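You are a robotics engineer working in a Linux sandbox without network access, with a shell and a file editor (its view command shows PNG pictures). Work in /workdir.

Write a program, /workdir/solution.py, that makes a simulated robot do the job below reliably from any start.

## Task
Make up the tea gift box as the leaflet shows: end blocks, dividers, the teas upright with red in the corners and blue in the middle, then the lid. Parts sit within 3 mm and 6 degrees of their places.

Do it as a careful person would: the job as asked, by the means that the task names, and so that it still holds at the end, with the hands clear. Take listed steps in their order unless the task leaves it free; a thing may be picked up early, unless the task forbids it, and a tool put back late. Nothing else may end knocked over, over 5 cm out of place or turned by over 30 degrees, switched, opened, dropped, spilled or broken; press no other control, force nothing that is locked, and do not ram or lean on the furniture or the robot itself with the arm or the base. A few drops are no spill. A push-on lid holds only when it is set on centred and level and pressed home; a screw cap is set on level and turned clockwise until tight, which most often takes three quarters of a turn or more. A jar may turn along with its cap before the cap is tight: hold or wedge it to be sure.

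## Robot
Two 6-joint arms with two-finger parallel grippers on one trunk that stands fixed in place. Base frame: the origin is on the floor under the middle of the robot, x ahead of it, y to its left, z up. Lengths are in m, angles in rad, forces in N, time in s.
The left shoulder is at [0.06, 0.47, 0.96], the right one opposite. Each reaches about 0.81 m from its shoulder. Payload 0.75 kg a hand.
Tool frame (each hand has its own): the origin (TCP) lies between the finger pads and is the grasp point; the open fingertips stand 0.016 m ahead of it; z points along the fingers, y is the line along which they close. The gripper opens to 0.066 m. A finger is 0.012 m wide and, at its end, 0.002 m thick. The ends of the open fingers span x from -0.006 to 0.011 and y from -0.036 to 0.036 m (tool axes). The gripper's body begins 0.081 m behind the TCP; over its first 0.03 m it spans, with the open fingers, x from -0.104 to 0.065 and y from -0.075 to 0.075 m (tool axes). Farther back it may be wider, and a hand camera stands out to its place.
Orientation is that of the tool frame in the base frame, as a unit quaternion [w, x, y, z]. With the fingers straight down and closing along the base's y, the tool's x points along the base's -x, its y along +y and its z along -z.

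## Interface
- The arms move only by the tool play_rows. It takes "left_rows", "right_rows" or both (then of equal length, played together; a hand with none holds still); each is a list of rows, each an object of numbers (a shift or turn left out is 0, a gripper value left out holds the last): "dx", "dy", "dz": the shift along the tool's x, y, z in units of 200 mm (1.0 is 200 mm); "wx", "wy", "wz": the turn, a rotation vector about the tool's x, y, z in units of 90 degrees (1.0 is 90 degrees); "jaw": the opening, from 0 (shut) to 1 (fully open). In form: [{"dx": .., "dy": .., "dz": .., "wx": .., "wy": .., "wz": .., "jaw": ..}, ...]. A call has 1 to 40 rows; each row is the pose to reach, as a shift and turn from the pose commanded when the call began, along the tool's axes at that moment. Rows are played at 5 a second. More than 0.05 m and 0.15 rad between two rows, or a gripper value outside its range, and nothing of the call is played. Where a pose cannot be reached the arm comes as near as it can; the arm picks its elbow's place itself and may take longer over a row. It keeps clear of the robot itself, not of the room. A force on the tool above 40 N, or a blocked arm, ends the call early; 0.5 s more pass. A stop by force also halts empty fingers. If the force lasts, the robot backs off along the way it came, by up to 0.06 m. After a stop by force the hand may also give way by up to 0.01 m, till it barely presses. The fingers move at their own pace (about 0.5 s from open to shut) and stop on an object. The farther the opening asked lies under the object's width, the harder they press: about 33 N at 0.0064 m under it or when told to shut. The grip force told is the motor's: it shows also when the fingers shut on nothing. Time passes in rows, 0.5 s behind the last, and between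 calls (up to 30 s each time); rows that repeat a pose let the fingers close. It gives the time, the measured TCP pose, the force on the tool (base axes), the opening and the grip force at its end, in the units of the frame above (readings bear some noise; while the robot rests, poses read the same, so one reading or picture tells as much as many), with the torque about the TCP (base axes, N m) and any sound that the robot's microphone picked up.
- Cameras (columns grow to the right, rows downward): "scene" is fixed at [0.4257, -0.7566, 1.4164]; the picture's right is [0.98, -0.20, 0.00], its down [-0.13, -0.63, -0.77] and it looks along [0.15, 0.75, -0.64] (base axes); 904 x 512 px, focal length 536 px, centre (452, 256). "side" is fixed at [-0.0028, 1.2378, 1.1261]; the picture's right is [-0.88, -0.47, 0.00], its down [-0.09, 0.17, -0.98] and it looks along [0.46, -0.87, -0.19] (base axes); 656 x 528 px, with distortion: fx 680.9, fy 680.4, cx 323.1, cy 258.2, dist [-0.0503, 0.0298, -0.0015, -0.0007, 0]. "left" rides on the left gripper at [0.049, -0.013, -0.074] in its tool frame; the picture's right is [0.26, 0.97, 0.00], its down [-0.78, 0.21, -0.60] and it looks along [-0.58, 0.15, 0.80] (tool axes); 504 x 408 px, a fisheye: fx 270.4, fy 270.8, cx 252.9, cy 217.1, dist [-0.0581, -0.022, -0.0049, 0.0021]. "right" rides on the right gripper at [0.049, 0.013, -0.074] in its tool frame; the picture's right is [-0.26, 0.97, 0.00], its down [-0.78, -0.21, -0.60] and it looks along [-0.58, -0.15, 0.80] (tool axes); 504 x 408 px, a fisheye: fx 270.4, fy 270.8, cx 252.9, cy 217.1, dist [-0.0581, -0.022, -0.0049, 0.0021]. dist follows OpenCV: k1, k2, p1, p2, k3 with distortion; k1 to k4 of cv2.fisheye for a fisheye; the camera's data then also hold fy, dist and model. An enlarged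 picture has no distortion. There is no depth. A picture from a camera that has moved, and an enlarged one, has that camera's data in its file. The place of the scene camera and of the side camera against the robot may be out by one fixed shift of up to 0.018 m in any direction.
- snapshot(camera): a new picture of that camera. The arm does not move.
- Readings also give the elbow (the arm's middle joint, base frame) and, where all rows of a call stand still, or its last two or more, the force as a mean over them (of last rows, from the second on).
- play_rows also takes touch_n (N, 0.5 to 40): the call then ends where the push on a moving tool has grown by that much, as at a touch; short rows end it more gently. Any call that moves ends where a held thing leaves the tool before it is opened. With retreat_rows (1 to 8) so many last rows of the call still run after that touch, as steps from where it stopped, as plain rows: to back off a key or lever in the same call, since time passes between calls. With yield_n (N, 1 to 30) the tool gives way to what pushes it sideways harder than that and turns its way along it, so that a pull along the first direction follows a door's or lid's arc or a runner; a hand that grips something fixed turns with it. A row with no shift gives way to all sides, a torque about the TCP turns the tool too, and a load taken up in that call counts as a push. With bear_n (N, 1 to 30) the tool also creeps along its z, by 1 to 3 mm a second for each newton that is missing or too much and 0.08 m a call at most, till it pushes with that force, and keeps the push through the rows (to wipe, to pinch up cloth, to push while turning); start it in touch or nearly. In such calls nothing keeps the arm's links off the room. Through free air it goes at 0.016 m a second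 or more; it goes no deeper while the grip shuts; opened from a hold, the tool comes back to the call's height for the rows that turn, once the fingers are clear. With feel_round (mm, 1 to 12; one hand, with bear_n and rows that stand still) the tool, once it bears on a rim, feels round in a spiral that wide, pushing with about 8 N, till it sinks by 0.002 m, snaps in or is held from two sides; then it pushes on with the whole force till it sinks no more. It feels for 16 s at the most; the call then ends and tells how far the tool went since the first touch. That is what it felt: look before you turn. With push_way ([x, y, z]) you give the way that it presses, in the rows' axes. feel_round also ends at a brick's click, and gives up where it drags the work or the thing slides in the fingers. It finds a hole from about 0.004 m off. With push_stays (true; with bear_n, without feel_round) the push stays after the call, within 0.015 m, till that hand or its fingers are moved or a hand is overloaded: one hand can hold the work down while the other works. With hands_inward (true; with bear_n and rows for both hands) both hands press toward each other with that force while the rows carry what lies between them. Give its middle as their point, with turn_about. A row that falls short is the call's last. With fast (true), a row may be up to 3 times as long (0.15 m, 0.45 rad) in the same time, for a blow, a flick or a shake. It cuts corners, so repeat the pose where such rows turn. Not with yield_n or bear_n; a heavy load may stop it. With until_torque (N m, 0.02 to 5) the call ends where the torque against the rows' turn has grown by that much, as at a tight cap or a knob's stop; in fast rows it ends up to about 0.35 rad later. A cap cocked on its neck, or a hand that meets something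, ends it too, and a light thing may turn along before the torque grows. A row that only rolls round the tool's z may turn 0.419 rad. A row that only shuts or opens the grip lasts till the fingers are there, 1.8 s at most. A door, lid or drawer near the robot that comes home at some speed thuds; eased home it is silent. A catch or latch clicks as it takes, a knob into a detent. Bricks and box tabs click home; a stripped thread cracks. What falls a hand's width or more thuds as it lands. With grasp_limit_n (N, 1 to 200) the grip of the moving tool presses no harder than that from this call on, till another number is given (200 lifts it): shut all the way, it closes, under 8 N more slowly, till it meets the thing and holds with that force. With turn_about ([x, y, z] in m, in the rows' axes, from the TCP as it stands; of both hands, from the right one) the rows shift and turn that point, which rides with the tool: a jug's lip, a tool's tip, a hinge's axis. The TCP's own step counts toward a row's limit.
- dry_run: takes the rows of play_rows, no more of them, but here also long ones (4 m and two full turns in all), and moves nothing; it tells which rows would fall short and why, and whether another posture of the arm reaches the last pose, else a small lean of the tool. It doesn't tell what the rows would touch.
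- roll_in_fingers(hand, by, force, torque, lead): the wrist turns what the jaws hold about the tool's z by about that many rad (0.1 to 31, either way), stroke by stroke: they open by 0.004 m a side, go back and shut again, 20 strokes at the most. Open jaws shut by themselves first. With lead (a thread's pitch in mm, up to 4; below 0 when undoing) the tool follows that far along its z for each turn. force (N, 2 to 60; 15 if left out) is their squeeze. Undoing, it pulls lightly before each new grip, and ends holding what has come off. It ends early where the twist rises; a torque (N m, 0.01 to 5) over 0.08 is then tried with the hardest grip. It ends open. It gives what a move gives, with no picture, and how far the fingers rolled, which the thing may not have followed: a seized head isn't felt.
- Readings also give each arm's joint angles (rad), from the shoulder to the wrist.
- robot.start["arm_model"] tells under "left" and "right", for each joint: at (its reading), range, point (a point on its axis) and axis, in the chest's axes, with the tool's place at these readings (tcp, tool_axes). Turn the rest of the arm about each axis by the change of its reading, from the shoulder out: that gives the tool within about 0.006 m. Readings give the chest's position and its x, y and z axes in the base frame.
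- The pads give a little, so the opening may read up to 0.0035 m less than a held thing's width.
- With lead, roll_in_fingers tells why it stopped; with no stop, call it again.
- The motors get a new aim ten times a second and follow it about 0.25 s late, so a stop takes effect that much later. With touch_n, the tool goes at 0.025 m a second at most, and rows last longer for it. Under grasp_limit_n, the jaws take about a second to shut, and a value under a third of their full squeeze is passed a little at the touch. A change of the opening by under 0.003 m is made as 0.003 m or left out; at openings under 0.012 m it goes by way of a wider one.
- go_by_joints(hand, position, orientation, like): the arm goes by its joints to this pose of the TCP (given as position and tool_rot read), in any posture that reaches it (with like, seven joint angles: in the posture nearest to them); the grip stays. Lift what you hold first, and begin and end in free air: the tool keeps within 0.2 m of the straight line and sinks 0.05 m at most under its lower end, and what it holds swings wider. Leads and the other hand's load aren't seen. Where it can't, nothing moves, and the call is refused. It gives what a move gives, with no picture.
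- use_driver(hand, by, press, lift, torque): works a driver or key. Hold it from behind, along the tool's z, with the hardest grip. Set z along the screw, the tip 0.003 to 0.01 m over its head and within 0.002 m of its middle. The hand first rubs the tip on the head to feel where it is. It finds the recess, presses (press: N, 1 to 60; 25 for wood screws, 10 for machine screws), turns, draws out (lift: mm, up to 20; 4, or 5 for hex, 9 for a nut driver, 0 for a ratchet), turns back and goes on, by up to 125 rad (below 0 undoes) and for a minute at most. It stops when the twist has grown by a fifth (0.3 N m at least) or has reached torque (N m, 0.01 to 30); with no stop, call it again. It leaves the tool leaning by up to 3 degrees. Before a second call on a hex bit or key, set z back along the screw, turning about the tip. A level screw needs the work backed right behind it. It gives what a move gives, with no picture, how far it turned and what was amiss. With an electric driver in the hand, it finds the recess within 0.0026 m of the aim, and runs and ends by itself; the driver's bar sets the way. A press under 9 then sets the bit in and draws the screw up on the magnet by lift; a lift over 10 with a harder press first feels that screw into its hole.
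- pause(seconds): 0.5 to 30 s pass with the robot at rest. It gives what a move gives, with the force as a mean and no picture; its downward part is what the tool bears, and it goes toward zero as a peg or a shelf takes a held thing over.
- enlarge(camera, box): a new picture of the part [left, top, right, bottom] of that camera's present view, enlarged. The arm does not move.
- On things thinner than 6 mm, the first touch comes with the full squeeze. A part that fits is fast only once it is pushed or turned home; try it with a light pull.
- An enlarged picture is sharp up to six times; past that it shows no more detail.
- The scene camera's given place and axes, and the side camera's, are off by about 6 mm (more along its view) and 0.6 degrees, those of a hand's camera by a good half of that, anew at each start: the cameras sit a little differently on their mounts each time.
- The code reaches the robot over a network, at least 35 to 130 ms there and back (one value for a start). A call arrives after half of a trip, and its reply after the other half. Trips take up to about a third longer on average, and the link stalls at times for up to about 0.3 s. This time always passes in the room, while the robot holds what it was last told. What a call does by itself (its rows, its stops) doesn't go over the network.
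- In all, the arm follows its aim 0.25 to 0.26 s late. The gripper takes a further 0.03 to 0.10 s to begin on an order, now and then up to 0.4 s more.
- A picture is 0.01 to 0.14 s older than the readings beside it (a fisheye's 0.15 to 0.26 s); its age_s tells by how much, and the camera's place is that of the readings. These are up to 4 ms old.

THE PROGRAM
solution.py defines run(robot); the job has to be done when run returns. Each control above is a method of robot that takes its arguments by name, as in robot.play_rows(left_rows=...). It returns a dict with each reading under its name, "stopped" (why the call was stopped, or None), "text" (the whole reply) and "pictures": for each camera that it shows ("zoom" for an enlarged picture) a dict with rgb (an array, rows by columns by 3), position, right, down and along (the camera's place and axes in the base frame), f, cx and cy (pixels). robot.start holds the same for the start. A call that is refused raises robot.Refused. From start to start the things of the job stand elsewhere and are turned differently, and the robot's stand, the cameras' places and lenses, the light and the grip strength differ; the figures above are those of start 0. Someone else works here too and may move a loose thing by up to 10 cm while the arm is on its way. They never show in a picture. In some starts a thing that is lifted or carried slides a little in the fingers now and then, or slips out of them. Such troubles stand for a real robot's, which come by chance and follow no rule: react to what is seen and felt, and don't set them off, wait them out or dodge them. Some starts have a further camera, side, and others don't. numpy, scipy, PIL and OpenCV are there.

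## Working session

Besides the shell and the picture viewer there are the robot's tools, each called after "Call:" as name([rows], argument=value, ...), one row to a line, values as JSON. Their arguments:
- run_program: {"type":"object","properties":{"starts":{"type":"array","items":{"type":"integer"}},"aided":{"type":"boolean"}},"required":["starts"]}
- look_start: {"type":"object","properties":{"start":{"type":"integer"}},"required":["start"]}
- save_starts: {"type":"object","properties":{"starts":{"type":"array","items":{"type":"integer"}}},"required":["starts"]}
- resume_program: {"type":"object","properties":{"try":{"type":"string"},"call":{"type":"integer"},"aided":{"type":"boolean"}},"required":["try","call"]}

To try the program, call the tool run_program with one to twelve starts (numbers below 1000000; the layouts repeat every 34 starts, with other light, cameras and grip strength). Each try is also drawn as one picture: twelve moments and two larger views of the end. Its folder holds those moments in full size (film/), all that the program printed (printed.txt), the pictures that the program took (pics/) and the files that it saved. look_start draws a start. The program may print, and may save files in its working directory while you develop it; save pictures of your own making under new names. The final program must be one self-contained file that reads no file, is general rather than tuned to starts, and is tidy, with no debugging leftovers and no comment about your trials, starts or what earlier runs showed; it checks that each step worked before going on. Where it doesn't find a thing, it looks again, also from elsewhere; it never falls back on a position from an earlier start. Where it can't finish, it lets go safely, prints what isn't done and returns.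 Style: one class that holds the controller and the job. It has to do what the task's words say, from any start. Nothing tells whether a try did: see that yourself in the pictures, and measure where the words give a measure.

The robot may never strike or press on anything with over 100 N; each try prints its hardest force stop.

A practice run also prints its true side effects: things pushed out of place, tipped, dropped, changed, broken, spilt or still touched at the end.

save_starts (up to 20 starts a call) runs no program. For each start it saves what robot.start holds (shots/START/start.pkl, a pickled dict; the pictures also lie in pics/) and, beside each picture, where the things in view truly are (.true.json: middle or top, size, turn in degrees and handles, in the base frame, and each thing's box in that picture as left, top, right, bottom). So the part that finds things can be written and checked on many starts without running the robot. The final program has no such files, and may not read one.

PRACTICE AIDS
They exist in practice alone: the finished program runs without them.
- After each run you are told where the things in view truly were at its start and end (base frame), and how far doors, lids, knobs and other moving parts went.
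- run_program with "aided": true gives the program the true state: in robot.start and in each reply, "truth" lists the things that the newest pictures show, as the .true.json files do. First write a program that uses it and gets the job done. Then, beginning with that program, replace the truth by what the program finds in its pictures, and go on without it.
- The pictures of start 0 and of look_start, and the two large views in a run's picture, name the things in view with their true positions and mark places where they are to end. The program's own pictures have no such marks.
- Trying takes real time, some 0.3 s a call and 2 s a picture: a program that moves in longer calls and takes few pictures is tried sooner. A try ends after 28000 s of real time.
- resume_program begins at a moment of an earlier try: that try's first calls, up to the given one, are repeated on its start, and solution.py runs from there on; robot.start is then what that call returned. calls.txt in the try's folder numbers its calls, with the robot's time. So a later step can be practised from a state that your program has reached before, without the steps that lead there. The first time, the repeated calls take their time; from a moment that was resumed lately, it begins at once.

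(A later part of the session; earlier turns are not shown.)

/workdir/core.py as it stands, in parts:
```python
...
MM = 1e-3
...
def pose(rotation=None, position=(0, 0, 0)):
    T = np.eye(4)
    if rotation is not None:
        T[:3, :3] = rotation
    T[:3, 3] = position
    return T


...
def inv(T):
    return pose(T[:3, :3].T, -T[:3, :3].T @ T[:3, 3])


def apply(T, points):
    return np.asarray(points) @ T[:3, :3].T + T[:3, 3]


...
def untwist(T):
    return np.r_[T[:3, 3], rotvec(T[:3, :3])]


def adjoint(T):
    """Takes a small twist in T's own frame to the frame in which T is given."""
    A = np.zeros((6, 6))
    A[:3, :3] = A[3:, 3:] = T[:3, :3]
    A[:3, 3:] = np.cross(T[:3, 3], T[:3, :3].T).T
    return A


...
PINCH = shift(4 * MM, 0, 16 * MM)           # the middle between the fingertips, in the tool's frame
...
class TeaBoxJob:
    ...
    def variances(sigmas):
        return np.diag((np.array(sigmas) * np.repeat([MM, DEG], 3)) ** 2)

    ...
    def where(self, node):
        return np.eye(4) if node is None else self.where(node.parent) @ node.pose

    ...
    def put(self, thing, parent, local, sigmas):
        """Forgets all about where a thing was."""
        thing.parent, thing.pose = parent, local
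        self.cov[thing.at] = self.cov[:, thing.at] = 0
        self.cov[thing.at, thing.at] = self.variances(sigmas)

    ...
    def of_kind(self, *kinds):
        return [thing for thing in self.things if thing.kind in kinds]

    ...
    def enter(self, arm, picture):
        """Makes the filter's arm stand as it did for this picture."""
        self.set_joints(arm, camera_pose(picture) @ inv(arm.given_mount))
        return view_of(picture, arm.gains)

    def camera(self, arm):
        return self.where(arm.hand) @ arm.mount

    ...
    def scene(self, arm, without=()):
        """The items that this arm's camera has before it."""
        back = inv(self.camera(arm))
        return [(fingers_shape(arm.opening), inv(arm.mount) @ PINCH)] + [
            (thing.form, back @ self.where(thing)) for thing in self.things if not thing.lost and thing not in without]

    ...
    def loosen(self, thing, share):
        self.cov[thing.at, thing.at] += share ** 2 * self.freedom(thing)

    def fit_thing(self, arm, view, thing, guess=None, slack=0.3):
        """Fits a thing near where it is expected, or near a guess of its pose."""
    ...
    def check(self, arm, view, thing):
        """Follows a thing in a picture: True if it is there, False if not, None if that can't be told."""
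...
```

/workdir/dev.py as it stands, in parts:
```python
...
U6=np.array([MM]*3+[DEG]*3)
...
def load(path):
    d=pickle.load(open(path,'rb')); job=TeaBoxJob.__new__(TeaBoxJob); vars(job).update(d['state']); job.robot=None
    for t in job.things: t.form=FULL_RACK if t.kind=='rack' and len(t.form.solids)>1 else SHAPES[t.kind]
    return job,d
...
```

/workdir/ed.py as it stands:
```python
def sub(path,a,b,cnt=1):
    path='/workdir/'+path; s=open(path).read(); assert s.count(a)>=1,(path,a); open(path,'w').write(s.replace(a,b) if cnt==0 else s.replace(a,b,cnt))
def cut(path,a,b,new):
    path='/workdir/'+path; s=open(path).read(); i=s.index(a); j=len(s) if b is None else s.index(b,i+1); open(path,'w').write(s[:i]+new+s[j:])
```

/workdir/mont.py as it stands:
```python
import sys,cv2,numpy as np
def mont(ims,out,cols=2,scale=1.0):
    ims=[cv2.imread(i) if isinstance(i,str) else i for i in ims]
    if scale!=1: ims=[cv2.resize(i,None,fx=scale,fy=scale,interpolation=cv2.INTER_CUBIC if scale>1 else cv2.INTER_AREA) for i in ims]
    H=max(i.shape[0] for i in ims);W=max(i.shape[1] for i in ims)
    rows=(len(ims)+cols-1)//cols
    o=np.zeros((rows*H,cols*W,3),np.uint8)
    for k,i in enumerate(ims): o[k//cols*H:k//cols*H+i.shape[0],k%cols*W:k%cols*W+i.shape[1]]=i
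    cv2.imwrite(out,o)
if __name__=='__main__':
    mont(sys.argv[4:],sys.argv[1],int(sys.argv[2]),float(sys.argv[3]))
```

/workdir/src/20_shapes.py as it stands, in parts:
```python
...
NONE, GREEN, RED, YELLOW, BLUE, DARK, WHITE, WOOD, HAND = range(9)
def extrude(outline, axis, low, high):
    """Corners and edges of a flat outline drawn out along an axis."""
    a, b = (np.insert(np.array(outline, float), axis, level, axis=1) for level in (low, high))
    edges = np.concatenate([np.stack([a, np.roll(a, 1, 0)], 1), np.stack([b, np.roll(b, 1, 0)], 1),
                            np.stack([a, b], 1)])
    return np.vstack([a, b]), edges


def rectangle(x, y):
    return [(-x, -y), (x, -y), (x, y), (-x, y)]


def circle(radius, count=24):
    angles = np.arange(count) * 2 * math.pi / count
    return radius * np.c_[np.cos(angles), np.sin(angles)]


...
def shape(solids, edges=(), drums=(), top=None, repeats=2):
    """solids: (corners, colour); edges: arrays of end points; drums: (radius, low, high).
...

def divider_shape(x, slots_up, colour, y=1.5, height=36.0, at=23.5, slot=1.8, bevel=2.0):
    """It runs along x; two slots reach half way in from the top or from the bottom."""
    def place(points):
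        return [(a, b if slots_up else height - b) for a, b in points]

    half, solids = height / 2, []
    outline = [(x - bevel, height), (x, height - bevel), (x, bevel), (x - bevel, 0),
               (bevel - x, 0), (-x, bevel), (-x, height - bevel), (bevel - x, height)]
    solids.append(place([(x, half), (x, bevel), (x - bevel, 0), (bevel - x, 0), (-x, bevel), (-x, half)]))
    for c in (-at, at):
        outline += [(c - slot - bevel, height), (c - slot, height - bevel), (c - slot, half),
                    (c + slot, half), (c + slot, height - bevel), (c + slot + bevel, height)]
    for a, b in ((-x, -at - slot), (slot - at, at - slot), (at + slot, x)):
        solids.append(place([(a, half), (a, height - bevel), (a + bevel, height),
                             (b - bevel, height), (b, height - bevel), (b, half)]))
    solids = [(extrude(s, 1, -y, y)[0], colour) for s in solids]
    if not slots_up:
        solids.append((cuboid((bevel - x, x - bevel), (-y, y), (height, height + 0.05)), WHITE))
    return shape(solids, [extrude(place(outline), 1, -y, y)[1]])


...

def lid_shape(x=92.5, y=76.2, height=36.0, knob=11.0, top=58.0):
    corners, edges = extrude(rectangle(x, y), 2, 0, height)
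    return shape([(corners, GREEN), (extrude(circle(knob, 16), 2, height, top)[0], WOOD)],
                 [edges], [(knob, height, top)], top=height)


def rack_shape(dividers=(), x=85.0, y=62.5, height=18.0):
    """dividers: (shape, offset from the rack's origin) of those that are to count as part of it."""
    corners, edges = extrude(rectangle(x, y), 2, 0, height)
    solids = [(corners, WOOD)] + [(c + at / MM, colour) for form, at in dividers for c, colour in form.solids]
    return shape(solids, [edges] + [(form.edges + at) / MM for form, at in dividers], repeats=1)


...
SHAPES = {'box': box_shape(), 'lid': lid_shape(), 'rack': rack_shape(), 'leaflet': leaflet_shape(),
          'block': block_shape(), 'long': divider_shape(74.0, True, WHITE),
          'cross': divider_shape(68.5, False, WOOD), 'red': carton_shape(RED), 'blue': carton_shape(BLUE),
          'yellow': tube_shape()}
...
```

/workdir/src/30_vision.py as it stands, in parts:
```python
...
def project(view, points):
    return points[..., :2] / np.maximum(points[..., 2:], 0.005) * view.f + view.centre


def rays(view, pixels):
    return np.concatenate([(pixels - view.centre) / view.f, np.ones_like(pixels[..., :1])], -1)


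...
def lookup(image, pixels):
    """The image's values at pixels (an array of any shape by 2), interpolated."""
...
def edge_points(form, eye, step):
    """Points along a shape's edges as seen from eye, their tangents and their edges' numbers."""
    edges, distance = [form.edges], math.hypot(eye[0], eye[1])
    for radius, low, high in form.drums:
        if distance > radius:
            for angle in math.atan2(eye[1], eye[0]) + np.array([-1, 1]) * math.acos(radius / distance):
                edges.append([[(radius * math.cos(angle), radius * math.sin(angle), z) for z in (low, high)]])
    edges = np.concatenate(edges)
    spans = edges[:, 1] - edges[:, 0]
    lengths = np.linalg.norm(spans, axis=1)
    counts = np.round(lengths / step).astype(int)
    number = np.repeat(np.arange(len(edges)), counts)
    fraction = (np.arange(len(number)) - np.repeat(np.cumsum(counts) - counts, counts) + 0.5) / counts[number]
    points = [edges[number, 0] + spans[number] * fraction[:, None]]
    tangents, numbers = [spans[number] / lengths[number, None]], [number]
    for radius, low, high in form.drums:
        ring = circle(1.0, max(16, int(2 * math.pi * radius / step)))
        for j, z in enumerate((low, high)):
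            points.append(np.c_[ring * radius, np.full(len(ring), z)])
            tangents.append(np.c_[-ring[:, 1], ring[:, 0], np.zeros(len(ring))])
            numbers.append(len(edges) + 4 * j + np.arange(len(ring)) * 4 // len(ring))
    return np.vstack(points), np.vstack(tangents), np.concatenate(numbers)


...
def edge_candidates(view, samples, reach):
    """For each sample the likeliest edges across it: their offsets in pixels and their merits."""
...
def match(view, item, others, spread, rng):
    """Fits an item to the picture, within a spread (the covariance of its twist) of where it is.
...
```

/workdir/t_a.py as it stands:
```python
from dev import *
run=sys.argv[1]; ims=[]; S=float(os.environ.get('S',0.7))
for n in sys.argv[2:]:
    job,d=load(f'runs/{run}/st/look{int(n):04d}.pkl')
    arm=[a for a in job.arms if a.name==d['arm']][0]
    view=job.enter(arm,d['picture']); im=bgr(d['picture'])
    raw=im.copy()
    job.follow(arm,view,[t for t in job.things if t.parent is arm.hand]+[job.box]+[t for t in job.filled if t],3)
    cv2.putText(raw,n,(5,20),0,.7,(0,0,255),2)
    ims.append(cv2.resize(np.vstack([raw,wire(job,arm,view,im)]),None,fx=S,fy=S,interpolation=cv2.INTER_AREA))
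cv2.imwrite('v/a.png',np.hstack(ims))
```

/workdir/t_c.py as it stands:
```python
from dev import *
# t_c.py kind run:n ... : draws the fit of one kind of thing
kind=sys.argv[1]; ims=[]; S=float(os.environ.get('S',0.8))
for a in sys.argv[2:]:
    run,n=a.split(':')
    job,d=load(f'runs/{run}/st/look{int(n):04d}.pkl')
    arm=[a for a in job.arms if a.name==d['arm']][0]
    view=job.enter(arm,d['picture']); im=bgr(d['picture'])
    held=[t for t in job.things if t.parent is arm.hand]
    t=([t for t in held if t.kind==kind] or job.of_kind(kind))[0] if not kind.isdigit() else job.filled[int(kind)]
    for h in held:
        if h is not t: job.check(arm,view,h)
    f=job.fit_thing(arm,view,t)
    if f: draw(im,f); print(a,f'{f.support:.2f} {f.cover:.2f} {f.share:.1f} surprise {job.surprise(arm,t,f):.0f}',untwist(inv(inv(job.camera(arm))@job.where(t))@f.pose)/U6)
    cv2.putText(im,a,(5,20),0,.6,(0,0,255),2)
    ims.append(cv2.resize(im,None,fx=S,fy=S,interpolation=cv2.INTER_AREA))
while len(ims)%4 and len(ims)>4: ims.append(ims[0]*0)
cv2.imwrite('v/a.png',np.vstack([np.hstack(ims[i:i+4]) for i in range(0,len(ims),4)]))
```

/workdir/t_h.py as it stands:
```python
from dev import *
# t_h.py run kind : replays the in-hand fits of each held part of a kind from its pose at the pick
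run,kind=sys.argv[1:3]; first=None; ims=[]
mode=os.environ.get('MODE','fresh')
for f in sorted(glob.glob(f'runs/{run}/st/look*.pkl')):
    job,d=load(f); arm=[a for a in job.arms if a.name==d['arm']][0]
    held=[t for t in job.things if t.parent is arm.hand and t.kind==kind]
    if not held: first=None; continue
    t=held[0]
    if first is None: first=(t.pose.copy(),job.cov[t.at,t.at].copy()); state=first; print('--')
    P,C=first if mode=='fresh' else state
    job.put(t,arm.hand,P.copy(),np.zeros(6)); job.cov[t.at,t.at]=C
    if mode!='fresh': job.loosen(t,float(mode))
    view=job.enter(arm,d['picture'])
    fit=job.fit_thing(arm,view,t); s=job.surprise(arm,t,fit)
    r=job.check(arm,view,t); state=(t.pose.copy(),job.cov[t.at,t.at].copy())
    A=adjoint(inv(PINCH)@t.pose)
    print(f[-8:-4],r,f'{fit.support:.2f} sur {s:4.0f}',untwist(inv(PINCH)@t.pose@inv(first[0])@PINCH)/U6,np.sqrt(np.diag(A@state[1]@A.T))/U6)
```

```bash
cd /workdir && MODE=0.3 python t_h.py 019_start7 cross | cut -c1-70; python t_h.py 019_start7 long | cut -c1-70; python t_h.py 019_start30 long | cut -c1-70;  python t_h.py 019_start20 long | cut -c1-70
```

```text
--
0220 True 0.97 sur    2 [-0.58 -0.26 -2.54  0.24 -3.27  0.26] [0.12 0.
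0222 True 0.96 sur    0 [-0.71 -0.33 -3.06  0.14 -3.46  0.31] [0.12 0.
0224 True 0.97 sur    0 [-0.61 -0.37 -2.98  0.07 -2.88  0.33] [0.12 0.
0229 True 0.97 sur    0 [-0.68 -0.4  -3.21  0.03 -2.84  0.39] [0.12 0.
0231 True 0.98 sur    0 [-0.63 -0.35 -2.93  0.06 -3.16  0.4 ] [0.21 0.
0234 True 0.97 sur    0 [-0.56 -0.38 -2.9  -0.12 -2.66  0.36] [0.22 0.
0237 True 0.98 sur    0 [-0.65 -0.4  -3.16 -0.02 -2.74  0.35] [0.12 0.
0239 True 0.98 sur    0 [-0.65 -0.43 -3.29 -0.07 -2.37  0.33] [0.13 0.
0242 True 0.98 sur    0 [-0.69 -0.43 -3.33 -0.09 -2.66  0.37] [0.12 0.
0244 True 0.96 sur    1 [-1.57 -0.6  -4.18 -0.29 -1.47  0.28] [0.13 0.
0246 True 0.94 sur    1 [-1.06 -0.65 -4.64 -0.27 -2.58  0.32] [0.27 0.
--
0259 True 0.98 sur    0 [ 0.4  -0.01 -0.89 -0.03  0.11  0.03] [0.32 0.
0261 True 0.96 sur    0 [ 0.6  -0.07 -1.32  0.09 -0.    0.05] [0.32 0.
0263 True 0.97 sur    0 [ 0.7  -0.13 -1.95  0.03 -0.26  0.09] [0.31 0.
0266 True 0.97 sur    0 [ 1.12 -0.18 -2.56  0.03 -1.02  0.12] [0.13 0.
0268 True 0.99 sur    0 [ 0.82 -0.22 -2.69 -0.04 -0.68  0.09] [0.43 0.
0270 True 0.97 sur    0 [ 1.03 -0.24 -2.66 -0.12 -0.22  0.07] [0.49 0.
--
0112 True 0.94 sur    7 [ 2.61  0.17 -0.71  0.46 -0.65 -0.05] [0.28 0.
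0114 True 0.73 sur    7 [ 2.66  0.27 -0.24  0.36  0.59 -0.22] [0.27 0.
0116 True 0.75 sur    7 [ 2.66  0.26 -0.39  0.38  0.3  -0.18] [0.27 0.
0120 True 0.88 sur    7 [ 2.73  0.24 -0.51  0.36  0.04 -0.11] [0.28 0.
0122 True 0.79 sur    7 [ 2.68  0.24 -0.44  0.37  0.13 -0.16] [0.27 0.
0124 True 0.79 sur    6 [ 2.6   0.26 -0.36  0.35  0.06 -0.06] [0.37 0.
0126 True 0.87 sur    7 [ 2.64  0.28 -0.18  0.32  0.67 -0.22] [0.27 0.
0128 True 0.89 sur    7 [ 2.62  0.27 -0.33  0.28  0.4  -0.17] [0.28 0.
0130 True 0.93 sur    6 [ 3.04  0.3  -0.27  0.19  1.65 -0.25] [0.3  0.
--
0157 True 0.96 sur    1 [-0.24 -0.06 -0.36  0.19  0.92 -0.11] [0.32 0.
0159 True 0.69 sur    0 [-0.54 -0.06 -0.38  0.11  0.17 -0.06] [0.31 0.
0161 True 0.69 sur    1 [-0.53 -0.07 -0.4   0.12  0.14 -0.07] [0.31 0.
0165 True 0.67 sur    5 [-0.01 -0.08 -0.84  0.03  3.65 -0.02] [0.32 0.
0167 True 0.68 sur    3 [-0.71 -0.06 -0.53  0.2   2.52  0.08] [0.32 0.
0169 True 0.66 sur   15 [-0.11 -0.07 -0.8   0.16  5.79  0.25] [0.33 0.
0171 True 0.74 sur   13 [-0.22 -0.06 -0.65  0.19  5.94  0.08] [0.33 0.
0175 True 0.79 sur   13 [-0.25 -0.07 -0.72  0.17  5.78  0.05] [0.33 0.
0177 True 0.79 sur   12 [-0.15 -0.08 -0.81  0.15  5.88  0.01] [0.33 0.
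0179 True 0.88 sur   12 [-0.25 -0.07 -0.71  0.17  5.68  0.09] [0.33 0.
0182 True 0.93 sur   13 [-0.25 -0.08 -0.74  0.12  5.66  0.04] [0.33 0.
0185 True 0.76 sur   12 [-0.26 -0.07 -0.65  0.19  5.73  0.05] [0.33 0.
0187 True 0.75 sur   13 [-0.2  -0.08 -0.67  0.18  5.96  0.01] [0.33 0.
0191 True 0.52 sur   17 [-1.45 -0.1  -0.65  0.44  7.45  0.49] [0.29 0.
0193 True 0.57 sur   19 [-1.71 -0.13 -0.75  0.51  6.72  0.61] [0.25 0.
0197 True 0.82 sur   29 [-0.61  0.   -0.14  0.38  9.5   0.18] [0.26 0.
0199 True 0.65 sur   19 [0.2  0.01 0.11 0.79 5.27 0.73] [0.32 0.14 0.8
0201 True 0.86 sur   27 [-0.6  -0.11 -0.96  0.41  8.22  0.37] [0.32 0.
0203 True 0.69 sur   18 [ 0.21 -0.01 -0.09  0.61  5.67  0.68] [0.33 0.
0205 True 0.88 sur   25 [-1.79 -0.07 -0.85  0.39  6.55  0.47] [0.28 0.
0207 True 0.44 sur    8 [-0.31  0.01 -0.3   0.26 10.28 -0.07] [0.89 0.
--
0130 True 0.86 sur    2 [ 0.3   0.02 -0.7   0.25 -1.65 -0.24] [0.18 0.
0132 True 0.82 sur    2 [ 0.79 -0.01 -0.73 -0.17 -0.01 -0.34] [0.34 0.
0134 True 0.81 sur    1 [ 0.69  0.   -0.56 -0.04 -0.18 -0.32] [0.34 0.
0140 True 0.89 sur    2 [ 0.62  0.08 -0.27 -0.14  1.84 -0.24] [0.36 0.
0142 True 0.88 sur    2 [ 0.45  0.11  0.   -0.27  1.64 -0.22] [0.35 0.
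0144 True 0.92 sur    2 [ 0.67  0.06 -0.4  -0.13  1.86 -0.26] [0.36 0.
0147 True 0.92 sur    2 [ 0.48  0.13 -0.03 -0.19  1.77 -0.28] [0.36 0.
0150 True 0.90 sur    2 [ 0.39  0.07  0.29  0.    1.58 -0.26] [0.35 0.
0152 True 0.86 sur    2 [ 0.47  0.07  0.15  0.03  1.77 -0.28] [0.35 0.
0158 True 0.84 sur    3 [-0.46  0.03 -0.75  0.08  1.85  0.29] [0.39 0.
0160 True 0.85 sur    4 [ 0.02  0.01 -0.93 -0.19  2.82 -0.11] [0.39 0.
0162 True 0.87 sur    4 [-0.14  0.04 -0.71 -0.03  2.8   0.05] [0.39 0.
0165 True 0.95 sur    9 [-0.08  0.02 -0.85 -0.1   2.49  0.01] [0.46 0.
0168 True 0.86 sur    3 [-0.32  0.04 -0.5   0.07  2.42  0.04] [0.39 0.
0170 True 0.85 sur    4 [-0.15  0.02 -0.32  0.16  3.03  0.02] [0.38 0.
0178 True 0.83 sur    3 [ 0.27  0.18  0.64  0.04  5.16 -0.2 ] [0.38 0.
0180 True 0.85 sur    4 [-0.44  0.14  0.24  0.03  2.91  0.03] [0.37 0.
0182 True 0.93 sur   12 [-0.44  0.06 -0.51  0.09  2.21  0.24] [0.38 0.
0185 True 0.93 sur   12 [ 0.31  0.16  0.68 -0.01  5.08 -0.24] [0.38 0.
--
0091 True 0.98 sur    3 [-1.06 -0.02 -1.41 -0.04 -0.34  0.06] [0.33 0.
0093 True 0.91 sur    4 [-0.35  0.09 -2.19  0.06  0.8   0.2 ] [0.33 0.
0095 True 0.94 sur    4 [-0.34  0.09 -2.2   0.08  0.93  0.19] [0.33 0.
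0099 True 0.94 sur    4 [-0.3   0.08 -2.2   0.08  0.95  0.25] [0.33 0.
0101 True 0.92 sur    4 [-0.67 -0.07 -1.26 -0.01  1.01  0.29] [0.33 0.
0103 True 0.94 sur    5 [-0.48  0.06 -2.31  0.13  1.24  0.34] [0.34 0.
0105 True 0.95 sur    4 [-0.42  0.09 -2.15 -0.01  0.86  0.26] [0.33 0.
0107 True 0.96 sur    3 [-1.01 -0.01 -1.5  -0.11 -0.05  0.19] [0.32 0.
0110 True 0.91 sur    4 [-0.47  0.08 -2.07 -0.06  0.68  0.21] [0.33 0.
--
0123 True 0.96 sur    6 [-1.05  0.09 -2.57 -0.03  0.28  0.21] [0.36 0.
0125 True 0.88 sur    4 [-1.06 -0.06 -1.48 -0.04  1.14  0.28] [0.49 0.
0127 True 0.88 sur    4 [-1.17 -0.03 -1.51 -0.06  0.92  0.23] [0.36 0.
0133 True 0.92 sur    7 [-1.36  0.03 -2.21 -0.01 -0.26  0.12] [0.51 0.
0135 True 0.92 sur    4 [-1.46  0.   -1.93 -0.    0.07  0.12] [0.5  0.
0137 True 0.95 sur    5 [-1.53 -0.05 -1.94  0.01  0.19  0.35] [0.36 0.
0139 True 0.95 sur    5 [-0.84 -0.02 -1.95  0.1   1.37  0.3 ] [0.35 0.
0141 True 0.95 sur    5 [-1.16 -0.17 -1.13  0.01  1.42  0.4 ] [0.48 0.
0143 True 0.83 sur    5 [-1.16 -0.16 -1.1  -0.13  1.46  0.48] [0.49 0.
```

```bash
cd /workdir && ls runs | tr '\n' ' ' && cat > t_h2.py <<'E'
from dev import *
# first two looks after each pick, wide prior on z; thickness scan
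data=[]
for run in sorted(glob.glob('runs/01[89]_*')):
    cnt=0
    for f in sorted(glob.glob(f'{run}/st/look*.pkl')):
        job,d=load(f); arm=[a for a in job.arms if a.name==d['arm']][0]
        held=[t for t in job.things if t.parent is arm.hand and t.kind in('long','cross')]
        if not held: cnt=0; continue
        if cnt==0: P=held[0].pose.copy()
        cnt+=1
        if cnt<=3: data.append((f,P))
for y in (1.4,1.5,1.6,1.7):
    SHAPES['long']=divider_shape(74.0,True,WHITE,y=y); SHAPES['cross']=divider_shape(68.5,False,WOOD,y=y)
    out={'long':[],'cross':[]}
    for f,P in data:
        job,d=load(f); arm=[a for a in job.arms if a.name==d['arm']][0]
        t=[t for t in job.things if t.parent is arm.hand][0]
        job.put(t,arm.hand,P.copy(),np.zeros(6)); A=adjoint(inv(P)@PINCH)
        job.cov[t.at,t.at]=A@job.variances((2,.4,4,.7,.5,.5))@A.T
        view=job.enter(arm,d['picture']); job.check(arm,view,t)
        out[t.kind].append(untwist(inv(PINCH)@t.pose@inv(P)@PINCH)/U6)
    for k,v in out.items(): print(y,k,len(v),np.mean(v,0),np.std(v,0))
E
python t_h2.py; grep -h "jaws" runs/019*/log.txt | awk '{print $5,$6,$7}' | sort | uniq -c | sort -k2n -k4n | head -40 | tr '\n' ';'
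```

```text
003_start0 004_start0 005_start0 005_start13 005_start3 006_start4 007_start4 008_start1 008_start2 009_start1 009_start2 010_start4 011_start0 011_start10 011_start13 011_start16 011_start18 011_start3 011_start5 011_start8 012_start0 012_start1 012_start2 012_start3 013_start4 013_start7 014_start7 015_start7 016_start4 017_start20 017_start30 017_start4 017_start7 018_start20 018_start30 018_start4 018_start7 019_start20 019_start30 019_start4 019_start7 1.4 long 39 [ 0.69 -0.01 -2.   -0.04  0.23 -0.09] [1.51 0.45 2.19 0.21 0.43 0.31]
1.4 cross 15 [-0.87 -0.23 -2.54 -0.07 -0.08 -0.11] [1.14 0.53 2.2  0.36 0.12 0.17]
1.5 long 39 [ 0.2   0.06 -0.8  -0.06  0.02 -0.09] [1.46 0.38 1.86 0.19 0.39 0.24]
1.5 cross 15 [-1.01 -0.14 -1.73 -0.1  -0.14 -0.11] [1.29 0.44 1.96 0.43 0.15 0.17]
1.6 long 39 [ 0.09  0.13 -0.25 -0.06 -0.1  -0.08] [1.38 0.36 1.36 0.22 0.4  0.19]
1.6 cross 15 [-0.56 -0.08 -1.54 -0.19 -0.23 -0.12] [1.03 0.44 2.63 0.49 0.17 0.17]
1.7 long 39 [-0.34  0.21  0.8  -0.08 -0.21 -0.09] [1.46 0.33 1.96 0.27 0.53 0.17]
1.7 cross 15 [-1.09  0.05  0.92 -0.15 -0.19 -0.1 ] [1.45 0.23 2.79 0.46 0.22 0.19]
      3 0 -> 1.7;      4 0 -> 1.8;      1 0 -> 2.1;      3 0 -> 2.4;      1 0 -> 2.6;      3 0 -> 14.9;      2 0 -> 15.0;      2 0 -> 15.1;      1 0 -> 15.2;      1 0 -> 22.4;      2 0 -> 39.5;      7 0 -> 39.9;      4 16 -> 15.7;      2 16 -> 15.8;      1 22 -> 21.6;      3 22 -> 21.7;      5 29 -> 29.0;      2 29 -> 29.1;      2 48 -> 47.6;      7 48 -> 47.9;
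```

```bash
cd /workdir && S=0.8 python t_a.py 019_start7 578 580 588 590
```

```text
(no output)
```

View /workdir/v/a.png

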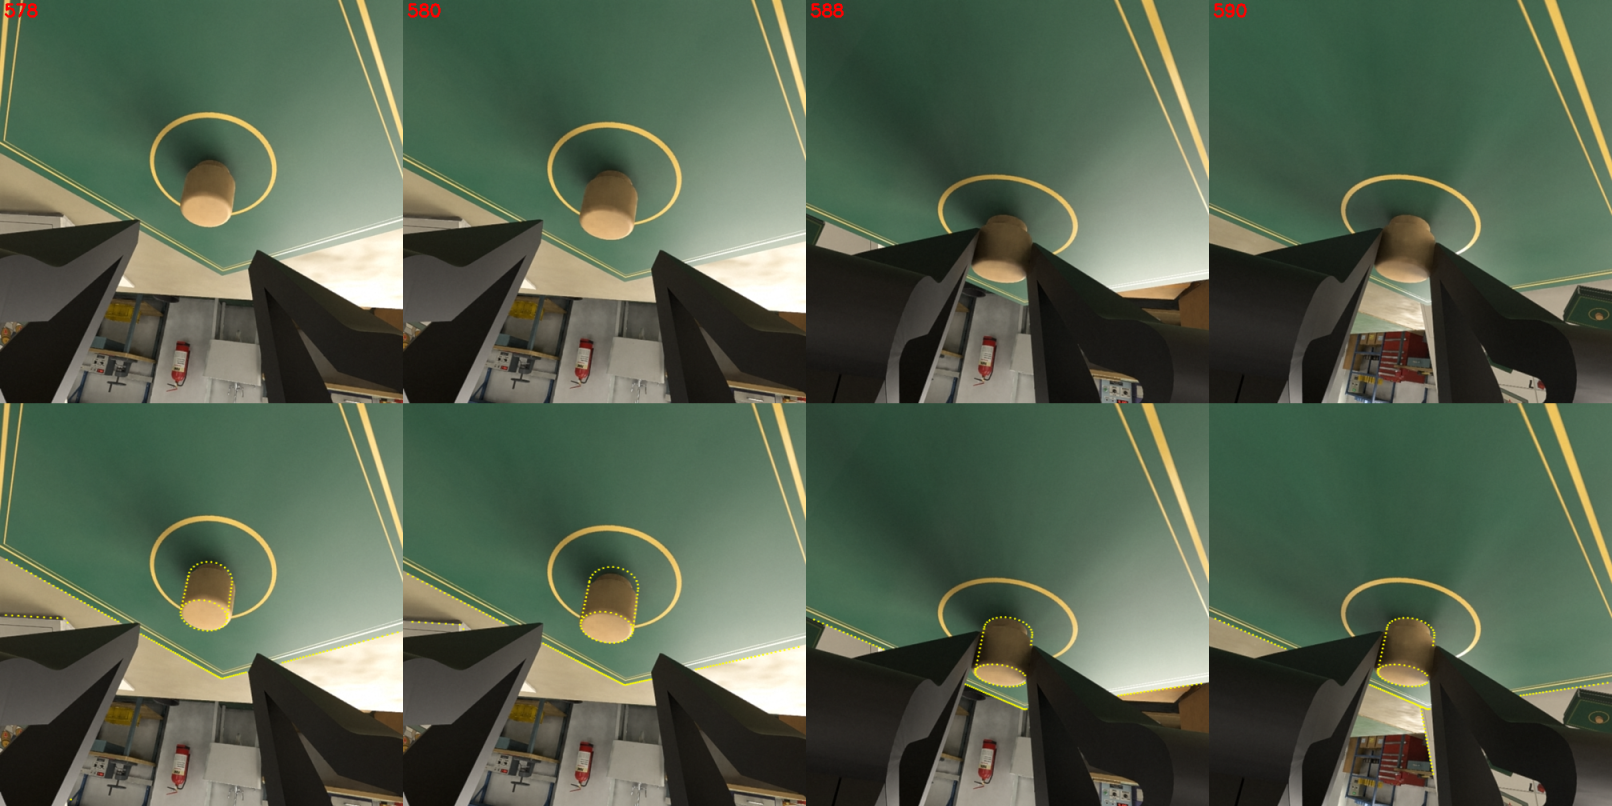

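```bash
cd /workdir && cat > t_l.py <<'E'
from dev import *
ims=[]
for run in ('019_start7','019_start20','019_start30','019_start4','011_start0'):
    if not glob.glob(f'runs/{run}/st/step*.pkl'): continue
    best=None
    for f in sorted(glob.glob(f'runs/{run}/st/look*.pkl'))[:9]:
        job,_=load(sorted(glob.glob(f'runs/{run}/st/step*.pkl'))[1])
        d=pickle.load(open(f,'rb')); arm=[a for a in job.arms if a.name==d['arm']][0]
        lid=job.of_kind('lid')[0]
        view=job.enter(arm,d['picture']); job.loosen(lid,1); fit=job.fit_thing(arm,view,lid,slack=1)
        if fit and fit.support>.8 and (best is None or fit.share/np.linalg.norm(fit.pose[:3,3])>best[0]): best=(fit.share/np.linalg.norm(fit.pose[:3,3]),fit,view,d['picture'])
    if not best: continue
    _,fit,view,p=best
    x,y=np.meshgrid(np.arange(-100,100,.25),np.arange(-85,85,.25)); P=np.dstack([x,y,x*0+36])*MM
    im=lookup(p['rgb'].astype(np.float32),project(view,apply(fit.pose,P)))
    g=im[...,0]-im[...,2]
    r=np.hypot(x,y); prof=[np.median(g[(np.abs(r-k)<.15)]) for k in np.arange(22,32,.5)]
    print(run,np.linalg.norm(fit.pose[:3,3]),np.round(prof))
    print(' x',np.round(np.median(g[np.abs(y[:,0])<50],0)[np.abs(np.abs(x[0])-87)<7][::2]).astype(int))
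    print(' y',np.round(np.median(g[:,np.abs(x[0])<60],1)[np.abs(np.abs(y[:,0])-71)<7][::2]).astype(int))
    ims.append(im[...,::-1].astype(np.uint8))
cv2.imwrite('v/a.png',cv2.resize(np.hstack(ims[:3]),None,fx=.65,fy=.65,interpolation=cv2.INTER_AREA))
E
python t_l.py
```

```text
019_start7 0.4546213386425007 [-2. -2. -2. -2. -1.  0.  3.  7. 14. 23. 33. 45. 56. 64. 68. 66. 59. 50. 40. 30.]
 x [-1 -2 -3 -4 -5 -6 -7 -7 -7 -7 -7 -7 -7 -6 -4  0  6 16 28 40 51 57 58 55 49 43 37 32 26 29 32 34 35 35 35 33 30 27 23 19 15 12  9  8  7  7  8 10 13 16 19 23 27 30 34]
 y [36 32 27 22 17 12  7  4  1 -1 -2 -2  0  3  7 13 20 27 35 42 47 51 52 51 48 44 38 33 26 30 40 51 58 57 47 32 18  8  1 -2 -2 -2 -3 -3 -3 -3 -3 -3 -3 -3 -3 -2 -1  1  4]
019_start20 0.446220269170684 [-4. -4. -4. -4. -4. -3. -2.  1.  5. 12. 21. 30. 41. 49. 53. 52. 47. 39. 29. 18.]
 x [ 9  4  0 -3 -5 -7 -8 -8 -8 -8 -8 -8 -8 -8 -7 -4  1 10 24 40 51 54 48 36 25 19 19 19 27 31 34 37 38 37 34 29 23 16 10  5  1 -2 -4 -5 -5 -4 -2  0  3  7 11 16 20 24 27]
 y [24 22 19 16 12  9  6  3  2  0 -1  0  1  3  5  9 13 18 22 26 28 30 30 29 27 25 22 18 19 23 29 36 40 41 36 27 17  8  1 -3 -6 -7 -7 -8 -8 -8 -8 -8 -8 -7 -7 -6 -6 -4 -3]
019_start30 0.49999756202977047 [-0.  1.  3.  6. 10. 15. 21. 28. 35. 41. 48. 53. 57. 58. 57. 56. 52. 49. 42. 35.]
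 x [ 5  3  2  0 -1 -2 -3 -4 -4 -4 -4 -4 -3 -1  2  6 12 19 27 35 42 48 52 54 53 50 46 41 29 32 34 35 36 36 35 34 31 29 26 22 19 16 14 12 12 11 12 13 15 18 20 23 26 29 32]
 y [12 11 11 10 10  9  7  5  3  2  3  5  7  9 13 17 23 29 34 38 40 42 42 41 38 35 31 27 44 46 47 47 43 39 34 28 22 16 11  7  3  0 -1 -2 -3 -2 -2 -2  0  2  3  6  8 11 14]
019_start4 0.4771756229783901 [-8. -8. -8. -7. -7. -5. -2.  3.  9. 17. 25. 33. 40. 45. 47. 48. 45. 40. 32. 23.]
 x [  1  -2  -4  -7 -10 -12 -13 -14 -14 -15 -15 -14 -14 -13 -11  -7  -1   7  17  28  37  43  45  43  39  34  29  25  26  29  32  34  34  34  32  29  25  20  16  11   7   3   0  -2  -3  -3  -2   0   3
   6  10  14  19  23  27]
 y [ 16  13  10   8   6   3   0  -3  -4  -5  -5  -4  -3   0   5   8  13  20  27  33  37  40  40  39  37  34  29  25  29  33  35  36  35  31  25  18  11   4  -1  -6  -9 -11 -12 -12 -12 -12 -12 -12 -11
 -10  -9  -7  -4  -2   1]
```

View /workdir/v/a.png

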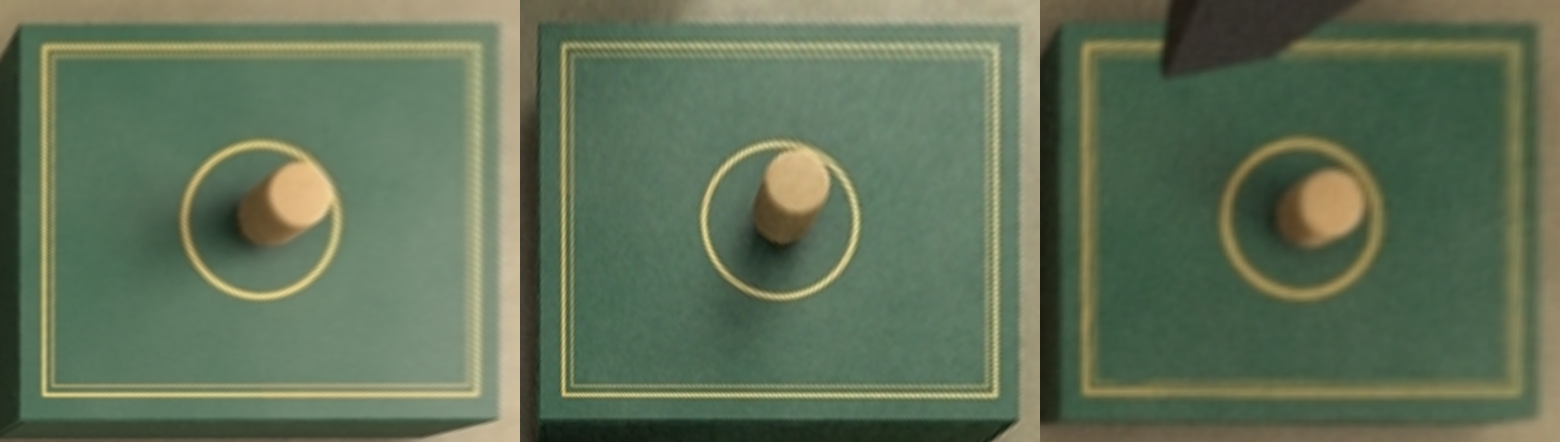

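```bash
cd /workdir && python - <<'E'
from ed import *
cut('src/20_shapes.py','def lid_shape','def rack_shape','''def lid_shape(x=92.5, y=76.2, height=36.0, knob=12.0, top=58.0):
    """The gold ring and border that are printed on it count as edges."""
    corners, edges = extrude(rectangle(x, y), 2, 0, height)
    border = [extrude(rectangle(83 + side, 67.6 + side), 2, height, height)[1][:4] for side in (-0.8, 0.8)]
    return shape([(corners, GREEN), (extrude(circle(knob, 16), 2, height, top)[0], WOOD)],
                 [edges] + border, [(radius, height, height) for radius in (28.0, 30.2)], top=height)


''')
sub('src/20_shapes.py','y=1.5, height=36.0, at=23.5, slot=1.8','y=1.6, height=36.0, at=23.5, slot=1.8')
sub('src/30_vision.py','''        for j, z in enumerate((low, high)):''','''        for j, z in enumerate(np.unique([low, high])):''')
E
python t_c.py lid 019_start7:578 019_start7:580 019_start7:588 019_start7:590;  python t_h.py 019_start7 lid
```

```text
019_start7:578 0.97 0.87 9.6 surprise 20 [ 0.79  3.31  2.28  0.11  0.17 -0.57]
019_start7:580 0.97 0.88 8.3 surprise 27 [ 1.17 -0.98 -0.93 -0.33 -0.2  -0.65]
019_start7:588 0.96 0.83 6.0 surprise 8 [-1.18  1.9   1.21  0.21  0.11 -0.27]
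019_start7:590 0.93 0.94 6.3 surprise 20 [ 0.45 -0.62 -0.02  0.22  0.11  0.22]
--
0588 True 0.96 sur    8 [-2.97 -0.01  1.71 -0.5  -0.85 -0.24] [0.08 0.13 0.15 0.16 0.12 0.16]
0590 True 0.97 sur    8 [-2.32  0.1   0.23  0.18  0.07  0.02] [0.09 0.12 0.16 0.19 0.12 0.18]
0591 True 0.97 sur    8 [-2.35  0.1   0.3   0.33 -0.1   0.18] [0.09 0.12 0.17 0.18 0.12 0.18]
```

View /workdir/v/a.png

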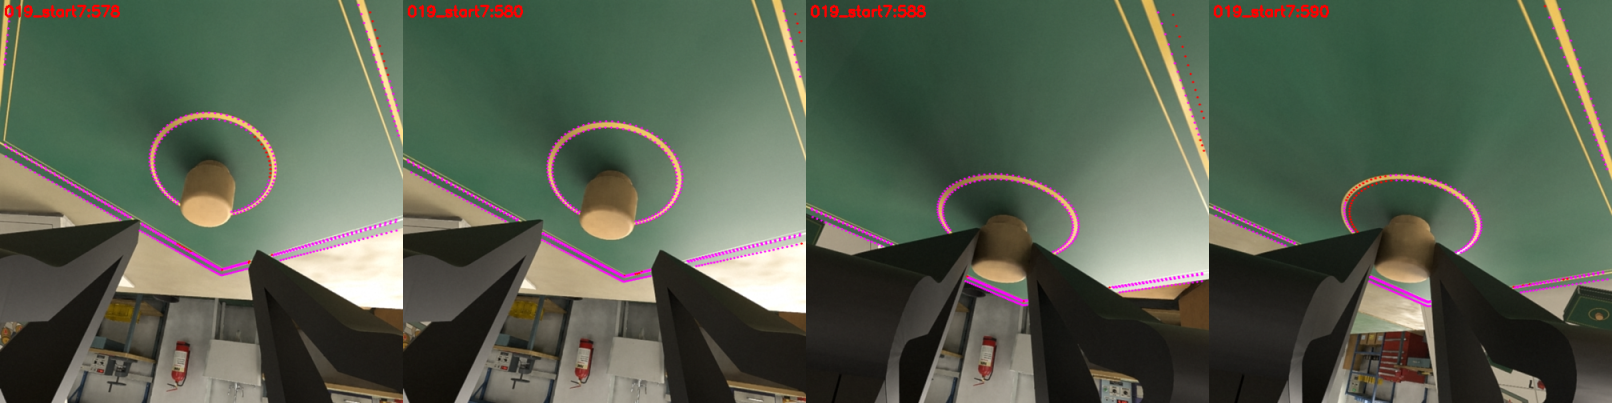

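```bash
cd /workdir && python - <<'E'
from ed import *
cut('src/20_shapes.py','def lid_shape','def rack_shape','''def lid_shape(x=92.5, y=76.2, height=36.0, knob=12.0, top=58.0):
    """The gold border and ring that are printed on it are thin layers."""
    corners, edges = extrude(rectangle(x, y), 2, 0, height)
    borders, radii = [rectangle(83.8, 68.4), rectangle(82.2, 66.8)], (30.2, 28.0)
    layers = [(extrude(outline, 2, height - 1, height + 0.02 * (k + 1))[0], (YELLOW, GREEN)[k % 2])
              for k, outline in enumerate(borders + [circle(radius) for radius in radii])]
    return shape([(corners, GREEN), (extrude(circle(knob, 16), 2, height, top)[0], WOOD)] + layers,
                 [edges] + [extrude(outline, 2, height, height)[1][:4] for outline in borders],
                 [(radius, height, height) for radius in radii], top=height)


''')
E
python t_c.py lid 019_start7:578 019_start7:580 019_start7:588 019_start7:590;  python t_h.py 019_start7 lid; cat t_scan.py
```

```text
019_start7:578 0.97 0.89 9.6 surprise 20 [ 0.77  3.3   2.32  0.1   0.17 -0.53]
019_start7:580 0.99 0.89 8.5 surprise 28 [ 0.34  0.34 -1.88 -0.16  0.18 -0.01]
019_start7:588 0.89 0.83 6.0 surprise 9 [-1.17  1.91  1.21  0.21  0.09 -0.3 ]
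019_start7:590 0.92 0.96 6.2 surprise 26 [ 1.31 -0.86  0.45  0.02 -0.07  0.17]
--
0588 True 0.89 sur    9 [-2.97 -0.01  1.71 -0.51 -0.84 -0.25] [0.08 0.13 0.15 0.16 0.12 0.16]
0590 True 0.89 sur    9 [-2.95  0.02  1.79 -0.43 -0.63 -0.35] [0.08 0.13 0.15 0.17 0.12 0.16]
0591 True 0.98 sur   20 [-2.94  0.01  1.78 -0.5  -0.5  -0.37] [0.08 0.13 0.15 0.17 0.12 0.16]
from dev import *
def report(job,k):
    truth=true_things(json.load(open(f'shots/{k%34}/pics/000_scene.true.json')) if False else TRUTH(k))
    out=[];worst=0;bad=[]
    for t in job.things:
        if t.lost: bad.append('LOST '+t.kind); continue
        T=job.where(t)
        if t.kind=='rack':
            c=[P for kk,P in truth if kk in('long','cross')]; P=c[0].copy(); P[:3,3]=np.mean([x[:3,3] for x in c],0); cand=[P]
        else: cand=[P for kk,P in truth if kk==t.kind]
        if not cand: out.append(f'{t.kind} {T[0,3]:.3f} {T[1,3]:.3f} {yaw_of(T)/DEG:.0f}'); continue
        P=min(cand,key=lambda P:np.linalg.norm(P[:2,3]-T[:2,3])); d=np.linalg.norm(P[:2,3]-T[:2,3])/MM
        a=wrap(yaw_of(T)-yaw_of(P),2*math.pi/max(t.form.repeats,2 if t.kind=='block' else 1))/DEG*(t.kind!='yellow')
        worst=max(worst,d)
        if d>15 or abs(a)>5: bad.append(f'BAD {t.kind} {d:.0f} {a:.0f}')
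    return f'worst {worst:.1f} {bad} {out}'
def TRUTH(k):
    best=[]
    for f in glob.glob(f'shots/{k%34}/pics/*.true.json'):
        t=json.load(open(f)); t=t['things'] if isinstance(t,dict) else t
        if len(t)>len(best): best=t
    return best
if __name__=='__main__':
  for run in sys.argv[1:]:
    k=int(run.split('start')[1]); job,d=load(f'runs/{run}/st/survey.pkl'); t0=time.time()
    for arm in job.arms:
        shots=d['shots'][arm.name]; job.calibrate_camera(arm,shots)
        for _ in range(2):
            if any(t.lost for t in job.things): job.scan(arm,shots)
    print(run,f'{time.time()-t0:.0f}s',report(job,k),[a.offsets/DEG for a in job.arms],flush=True)
    ims=[]
    for arm in job.arms:
        for p in d['shots'][arm.name]: ims.append(wire(job,arm,job.enter(arm,p),bgr(p)))
    mont(ims,f'v/s{k}.png',5,0.7)
```

View /workdir/v/a.png

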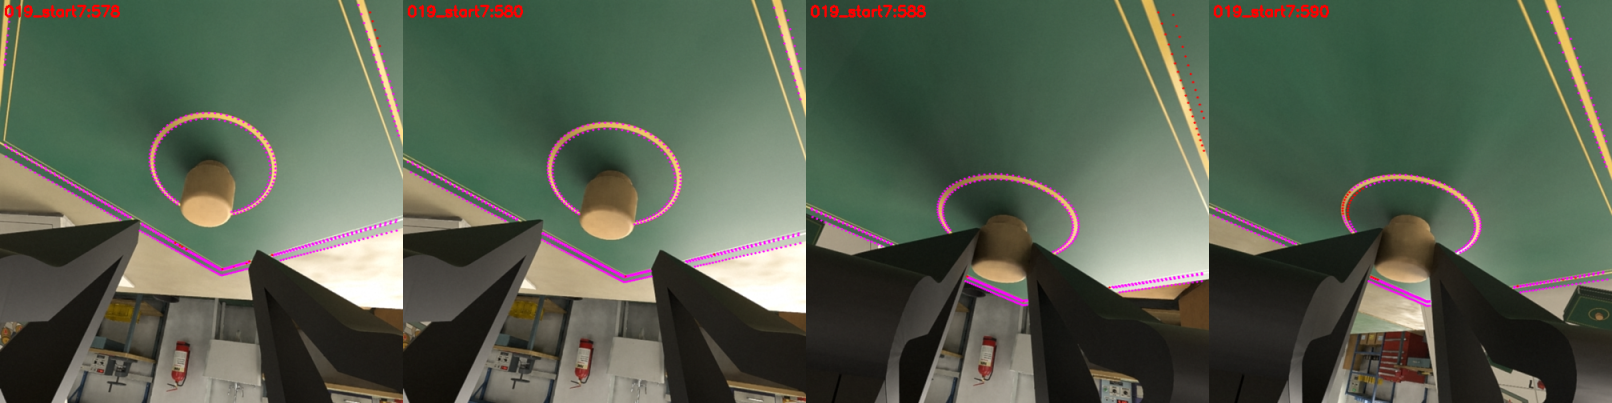

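```bash
cd /workdir && cat > t_l2.py <<'E'
from dev import *
from scipy.optimize import least_squares
# bundle fit of the lid's print over close pictures
D=[]
for n in (578,580,588,590):
    job,d=load(f'runs/019_start7/st/look{n:04d}.pkl'); arm=[a for a in job.arms if a.name==d['arm']][0]
    view=job.enter(arm,d['picture']); t=job.of_kind('lid')[0]
    T=inv(job.camera(arm))@job.where(t); others=job.scene(arm,[t]); best=None
    for k in range(12):
        f=match(view,(t.form,T if best is None or k%2 else best.pose),others,job.variances((2,2,2,.8,.8,.8)),job.rng)
        if best is None or f.support>best.support: best=f
    print(n,best.support,untwist(inv(T)@best.pose)/U6)
    s=best.samples; off,mer=edge_candidates(view,s,4); k=np.argmax(mer*np.exp(-off**2/8),1); o=off[np.arange(len(k)),k]; m=mer[np.arange(len(k)),k]
    px=s.pixel+o[:,None]*s.normal; r=rays(view,px); Ti=inv(best.pose); dirs=r@Ti[:3,:3].T; P=(Ti[:3,3]+dirs*((0.036-Ti[2,3])/dirs[:,2])[:,None])/MM
    for e in np.unique(s.edge):
        w=(s.edge==e)&(m>.3)
        if w.sum()>4:
            p=P[w]; v=np.hypot(p[:,0],p[:,1])
            if e>=20: print('   ring',e,np.round([np.median(v[v<29.1]) if (v<29.1).any() else 0,np.median(v[v>29.1]) if (v>29.1).any() else 0],2),end='')
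            else: a=int(p[:,1].std()<p[:,0].std()); print('   e',e,'xy'[a],np.round(np.median(p[:,a]),2),end='')
    print()
E
python t_l2.py
```

```text
578 0.97297395555931 [ 0.8   3.23  2.37  0.    0.19 -0.42]
   e 4 x -92.11   e 7 y 75.82   e 12 x -83.52   e 13 y -68.11   e 15 y 69.05   e 16 x -83.01   e 17 y -66.81   e 18 x 82.36   e 19 y 66.69   ring 24 [27.99 30.15]   ring 25 [28.53 30.94]   ring 26 [28.62 30.66]   ring 27 [28.35 30.45]
580 0.9948383120800541 [ 0.3   0.2  -1.98 -0.38  0.24  0.32]
   e 4 x -91.88   e 7 y 76.02   e 12 x -84.76   e 13 y -68.17   e 15 y 69.15   e 16 x -82.6   e 17 y -66.88   e 19 y 66.63   ring 24 [28.3  30.46]   ring 25 [28.49 30.93]   ring 26 [28.53 30.57]   ring 27 [28.33 30.41]
588 0.9779431299182042 [-2.26  3.42  0.29  0.53  0.67  0.57]
   e 4 x -91.69   e 7 y 75.42   e 12 x -84.91   e 13 y -68.21   e 15 y 69.1   e 17 y -66.91   e 19 y 69.04   ring 24 [28.31 30.42]   ring 26 [28.56 30.56]   ring 27 [28.18 30.19]
590 0.9892114863672333 [ 1.9  -1.12  0.68 -0.26 -0.08  0.34]
   e 4 x -92.17   e 7 y 76.15   e 12 x -82.65   e 13 y -68.22   e 15 y 70.12   e 16 x -83.15   e 17 y -66.9   e 19 y 66.31   ring 24 [28.39 30.44]   ring 26 [28.61 30.6 ]   ring 27 [28.16 30.22]
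```

```bash
cd /workdir && python - <<'E'
from ed import *
sub('src/20_shapes.py',"x=92.5, y=76.2, height=36.0, knob","x=92.2, y=76.0, height=36.0, knob")
sub('src/20_shapes.py',"[rectangle(83.8, 68.4), rectangle(82.2, 66.8)], (30.2, 28.0)","[rectangle(84.5, 68.8), rectangle(82.6, 66.9)], (30.5, 28.4)")
E
python t_c.py lid 019_start7:578 019_start7:580 019_start7:588 019_start7:590;  python t_h.py 019_start7 lid;  MODE=0.3 python t_h.py 019_start7 lid
```

```text
019_start7:578 0.96 0.89 9.7 surprise 19 [ 0.45  3.6   2.02  0.12  0.19 -0.49]
019_start7:580 0.98 0.89 8.5 surprise 26 [ 0.2   0.32 -1.91 -0.17  0.14  0.02]
019_start7:588 0.92 0.85 6.2 surprise 25 [-2.59  3.66  0.15  0.54  0.72  0.92]
019_start7:590 0.91 0.96 6.3 surprise 18 [ 1.04 -0.59  0.34  0.01 -0.03  0.28]
--
0588 True 0.92 sur   25 [-2.7   0.23  0.72  0.52 -0.35  0.56] [0.1  0.12 0.18 0.18 0.12 0.18]
0590 True 0.92 sur   25 [-3.17  0.15  2.05 -0.87 -0.71 -0.7 ] [0.08 0.13 0.15 0.16 0.12 0.16]
0591 True 0.92 sur   24 [-3.08  0.16  1.78 -0.25 -0.51 -0.13] [0.09 0.13 0.16 0.18 0.12 0.18]
--
0588 True 0.92 sur   15 [-3.25  0.17  2.13 -0.15 -0.85  0.15] [0.08 0.13 0.15 0.18 0.12 0.17]
0590 True 0.92 sur    2 [-3.21  0.19  2.15 -0.79 -0.75 -0.63] [0.07 0.1  0.14 0.16 0.12 0.16]
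0591 True 0.92 sur    0 [-3.2   0.18  2.12 -0.93 -0.75 -0.75] [0.07 0.09 0.14 0.16 0.12 0.16]
```

```bash
cd /workdir && S=1.05 python t_c.py lid 019_start7:588 019_start7:590 019_start7:591
```

```text
019_start7:588 0.92 0.85 6.2 surprise 25 [-2.59  3.66  0.15  0.54  0.72  0.92]
019_start7:590 0.91 0.96 6.3 surprise 18 [ 1.04 -0.59  0.34  0.01 -0.03  0.28]
019_start7:591 0.91 0.96 6.3 surprise 54 [ 1.54 -1.55  0.73  0.08 -0.1  -0.05]
```

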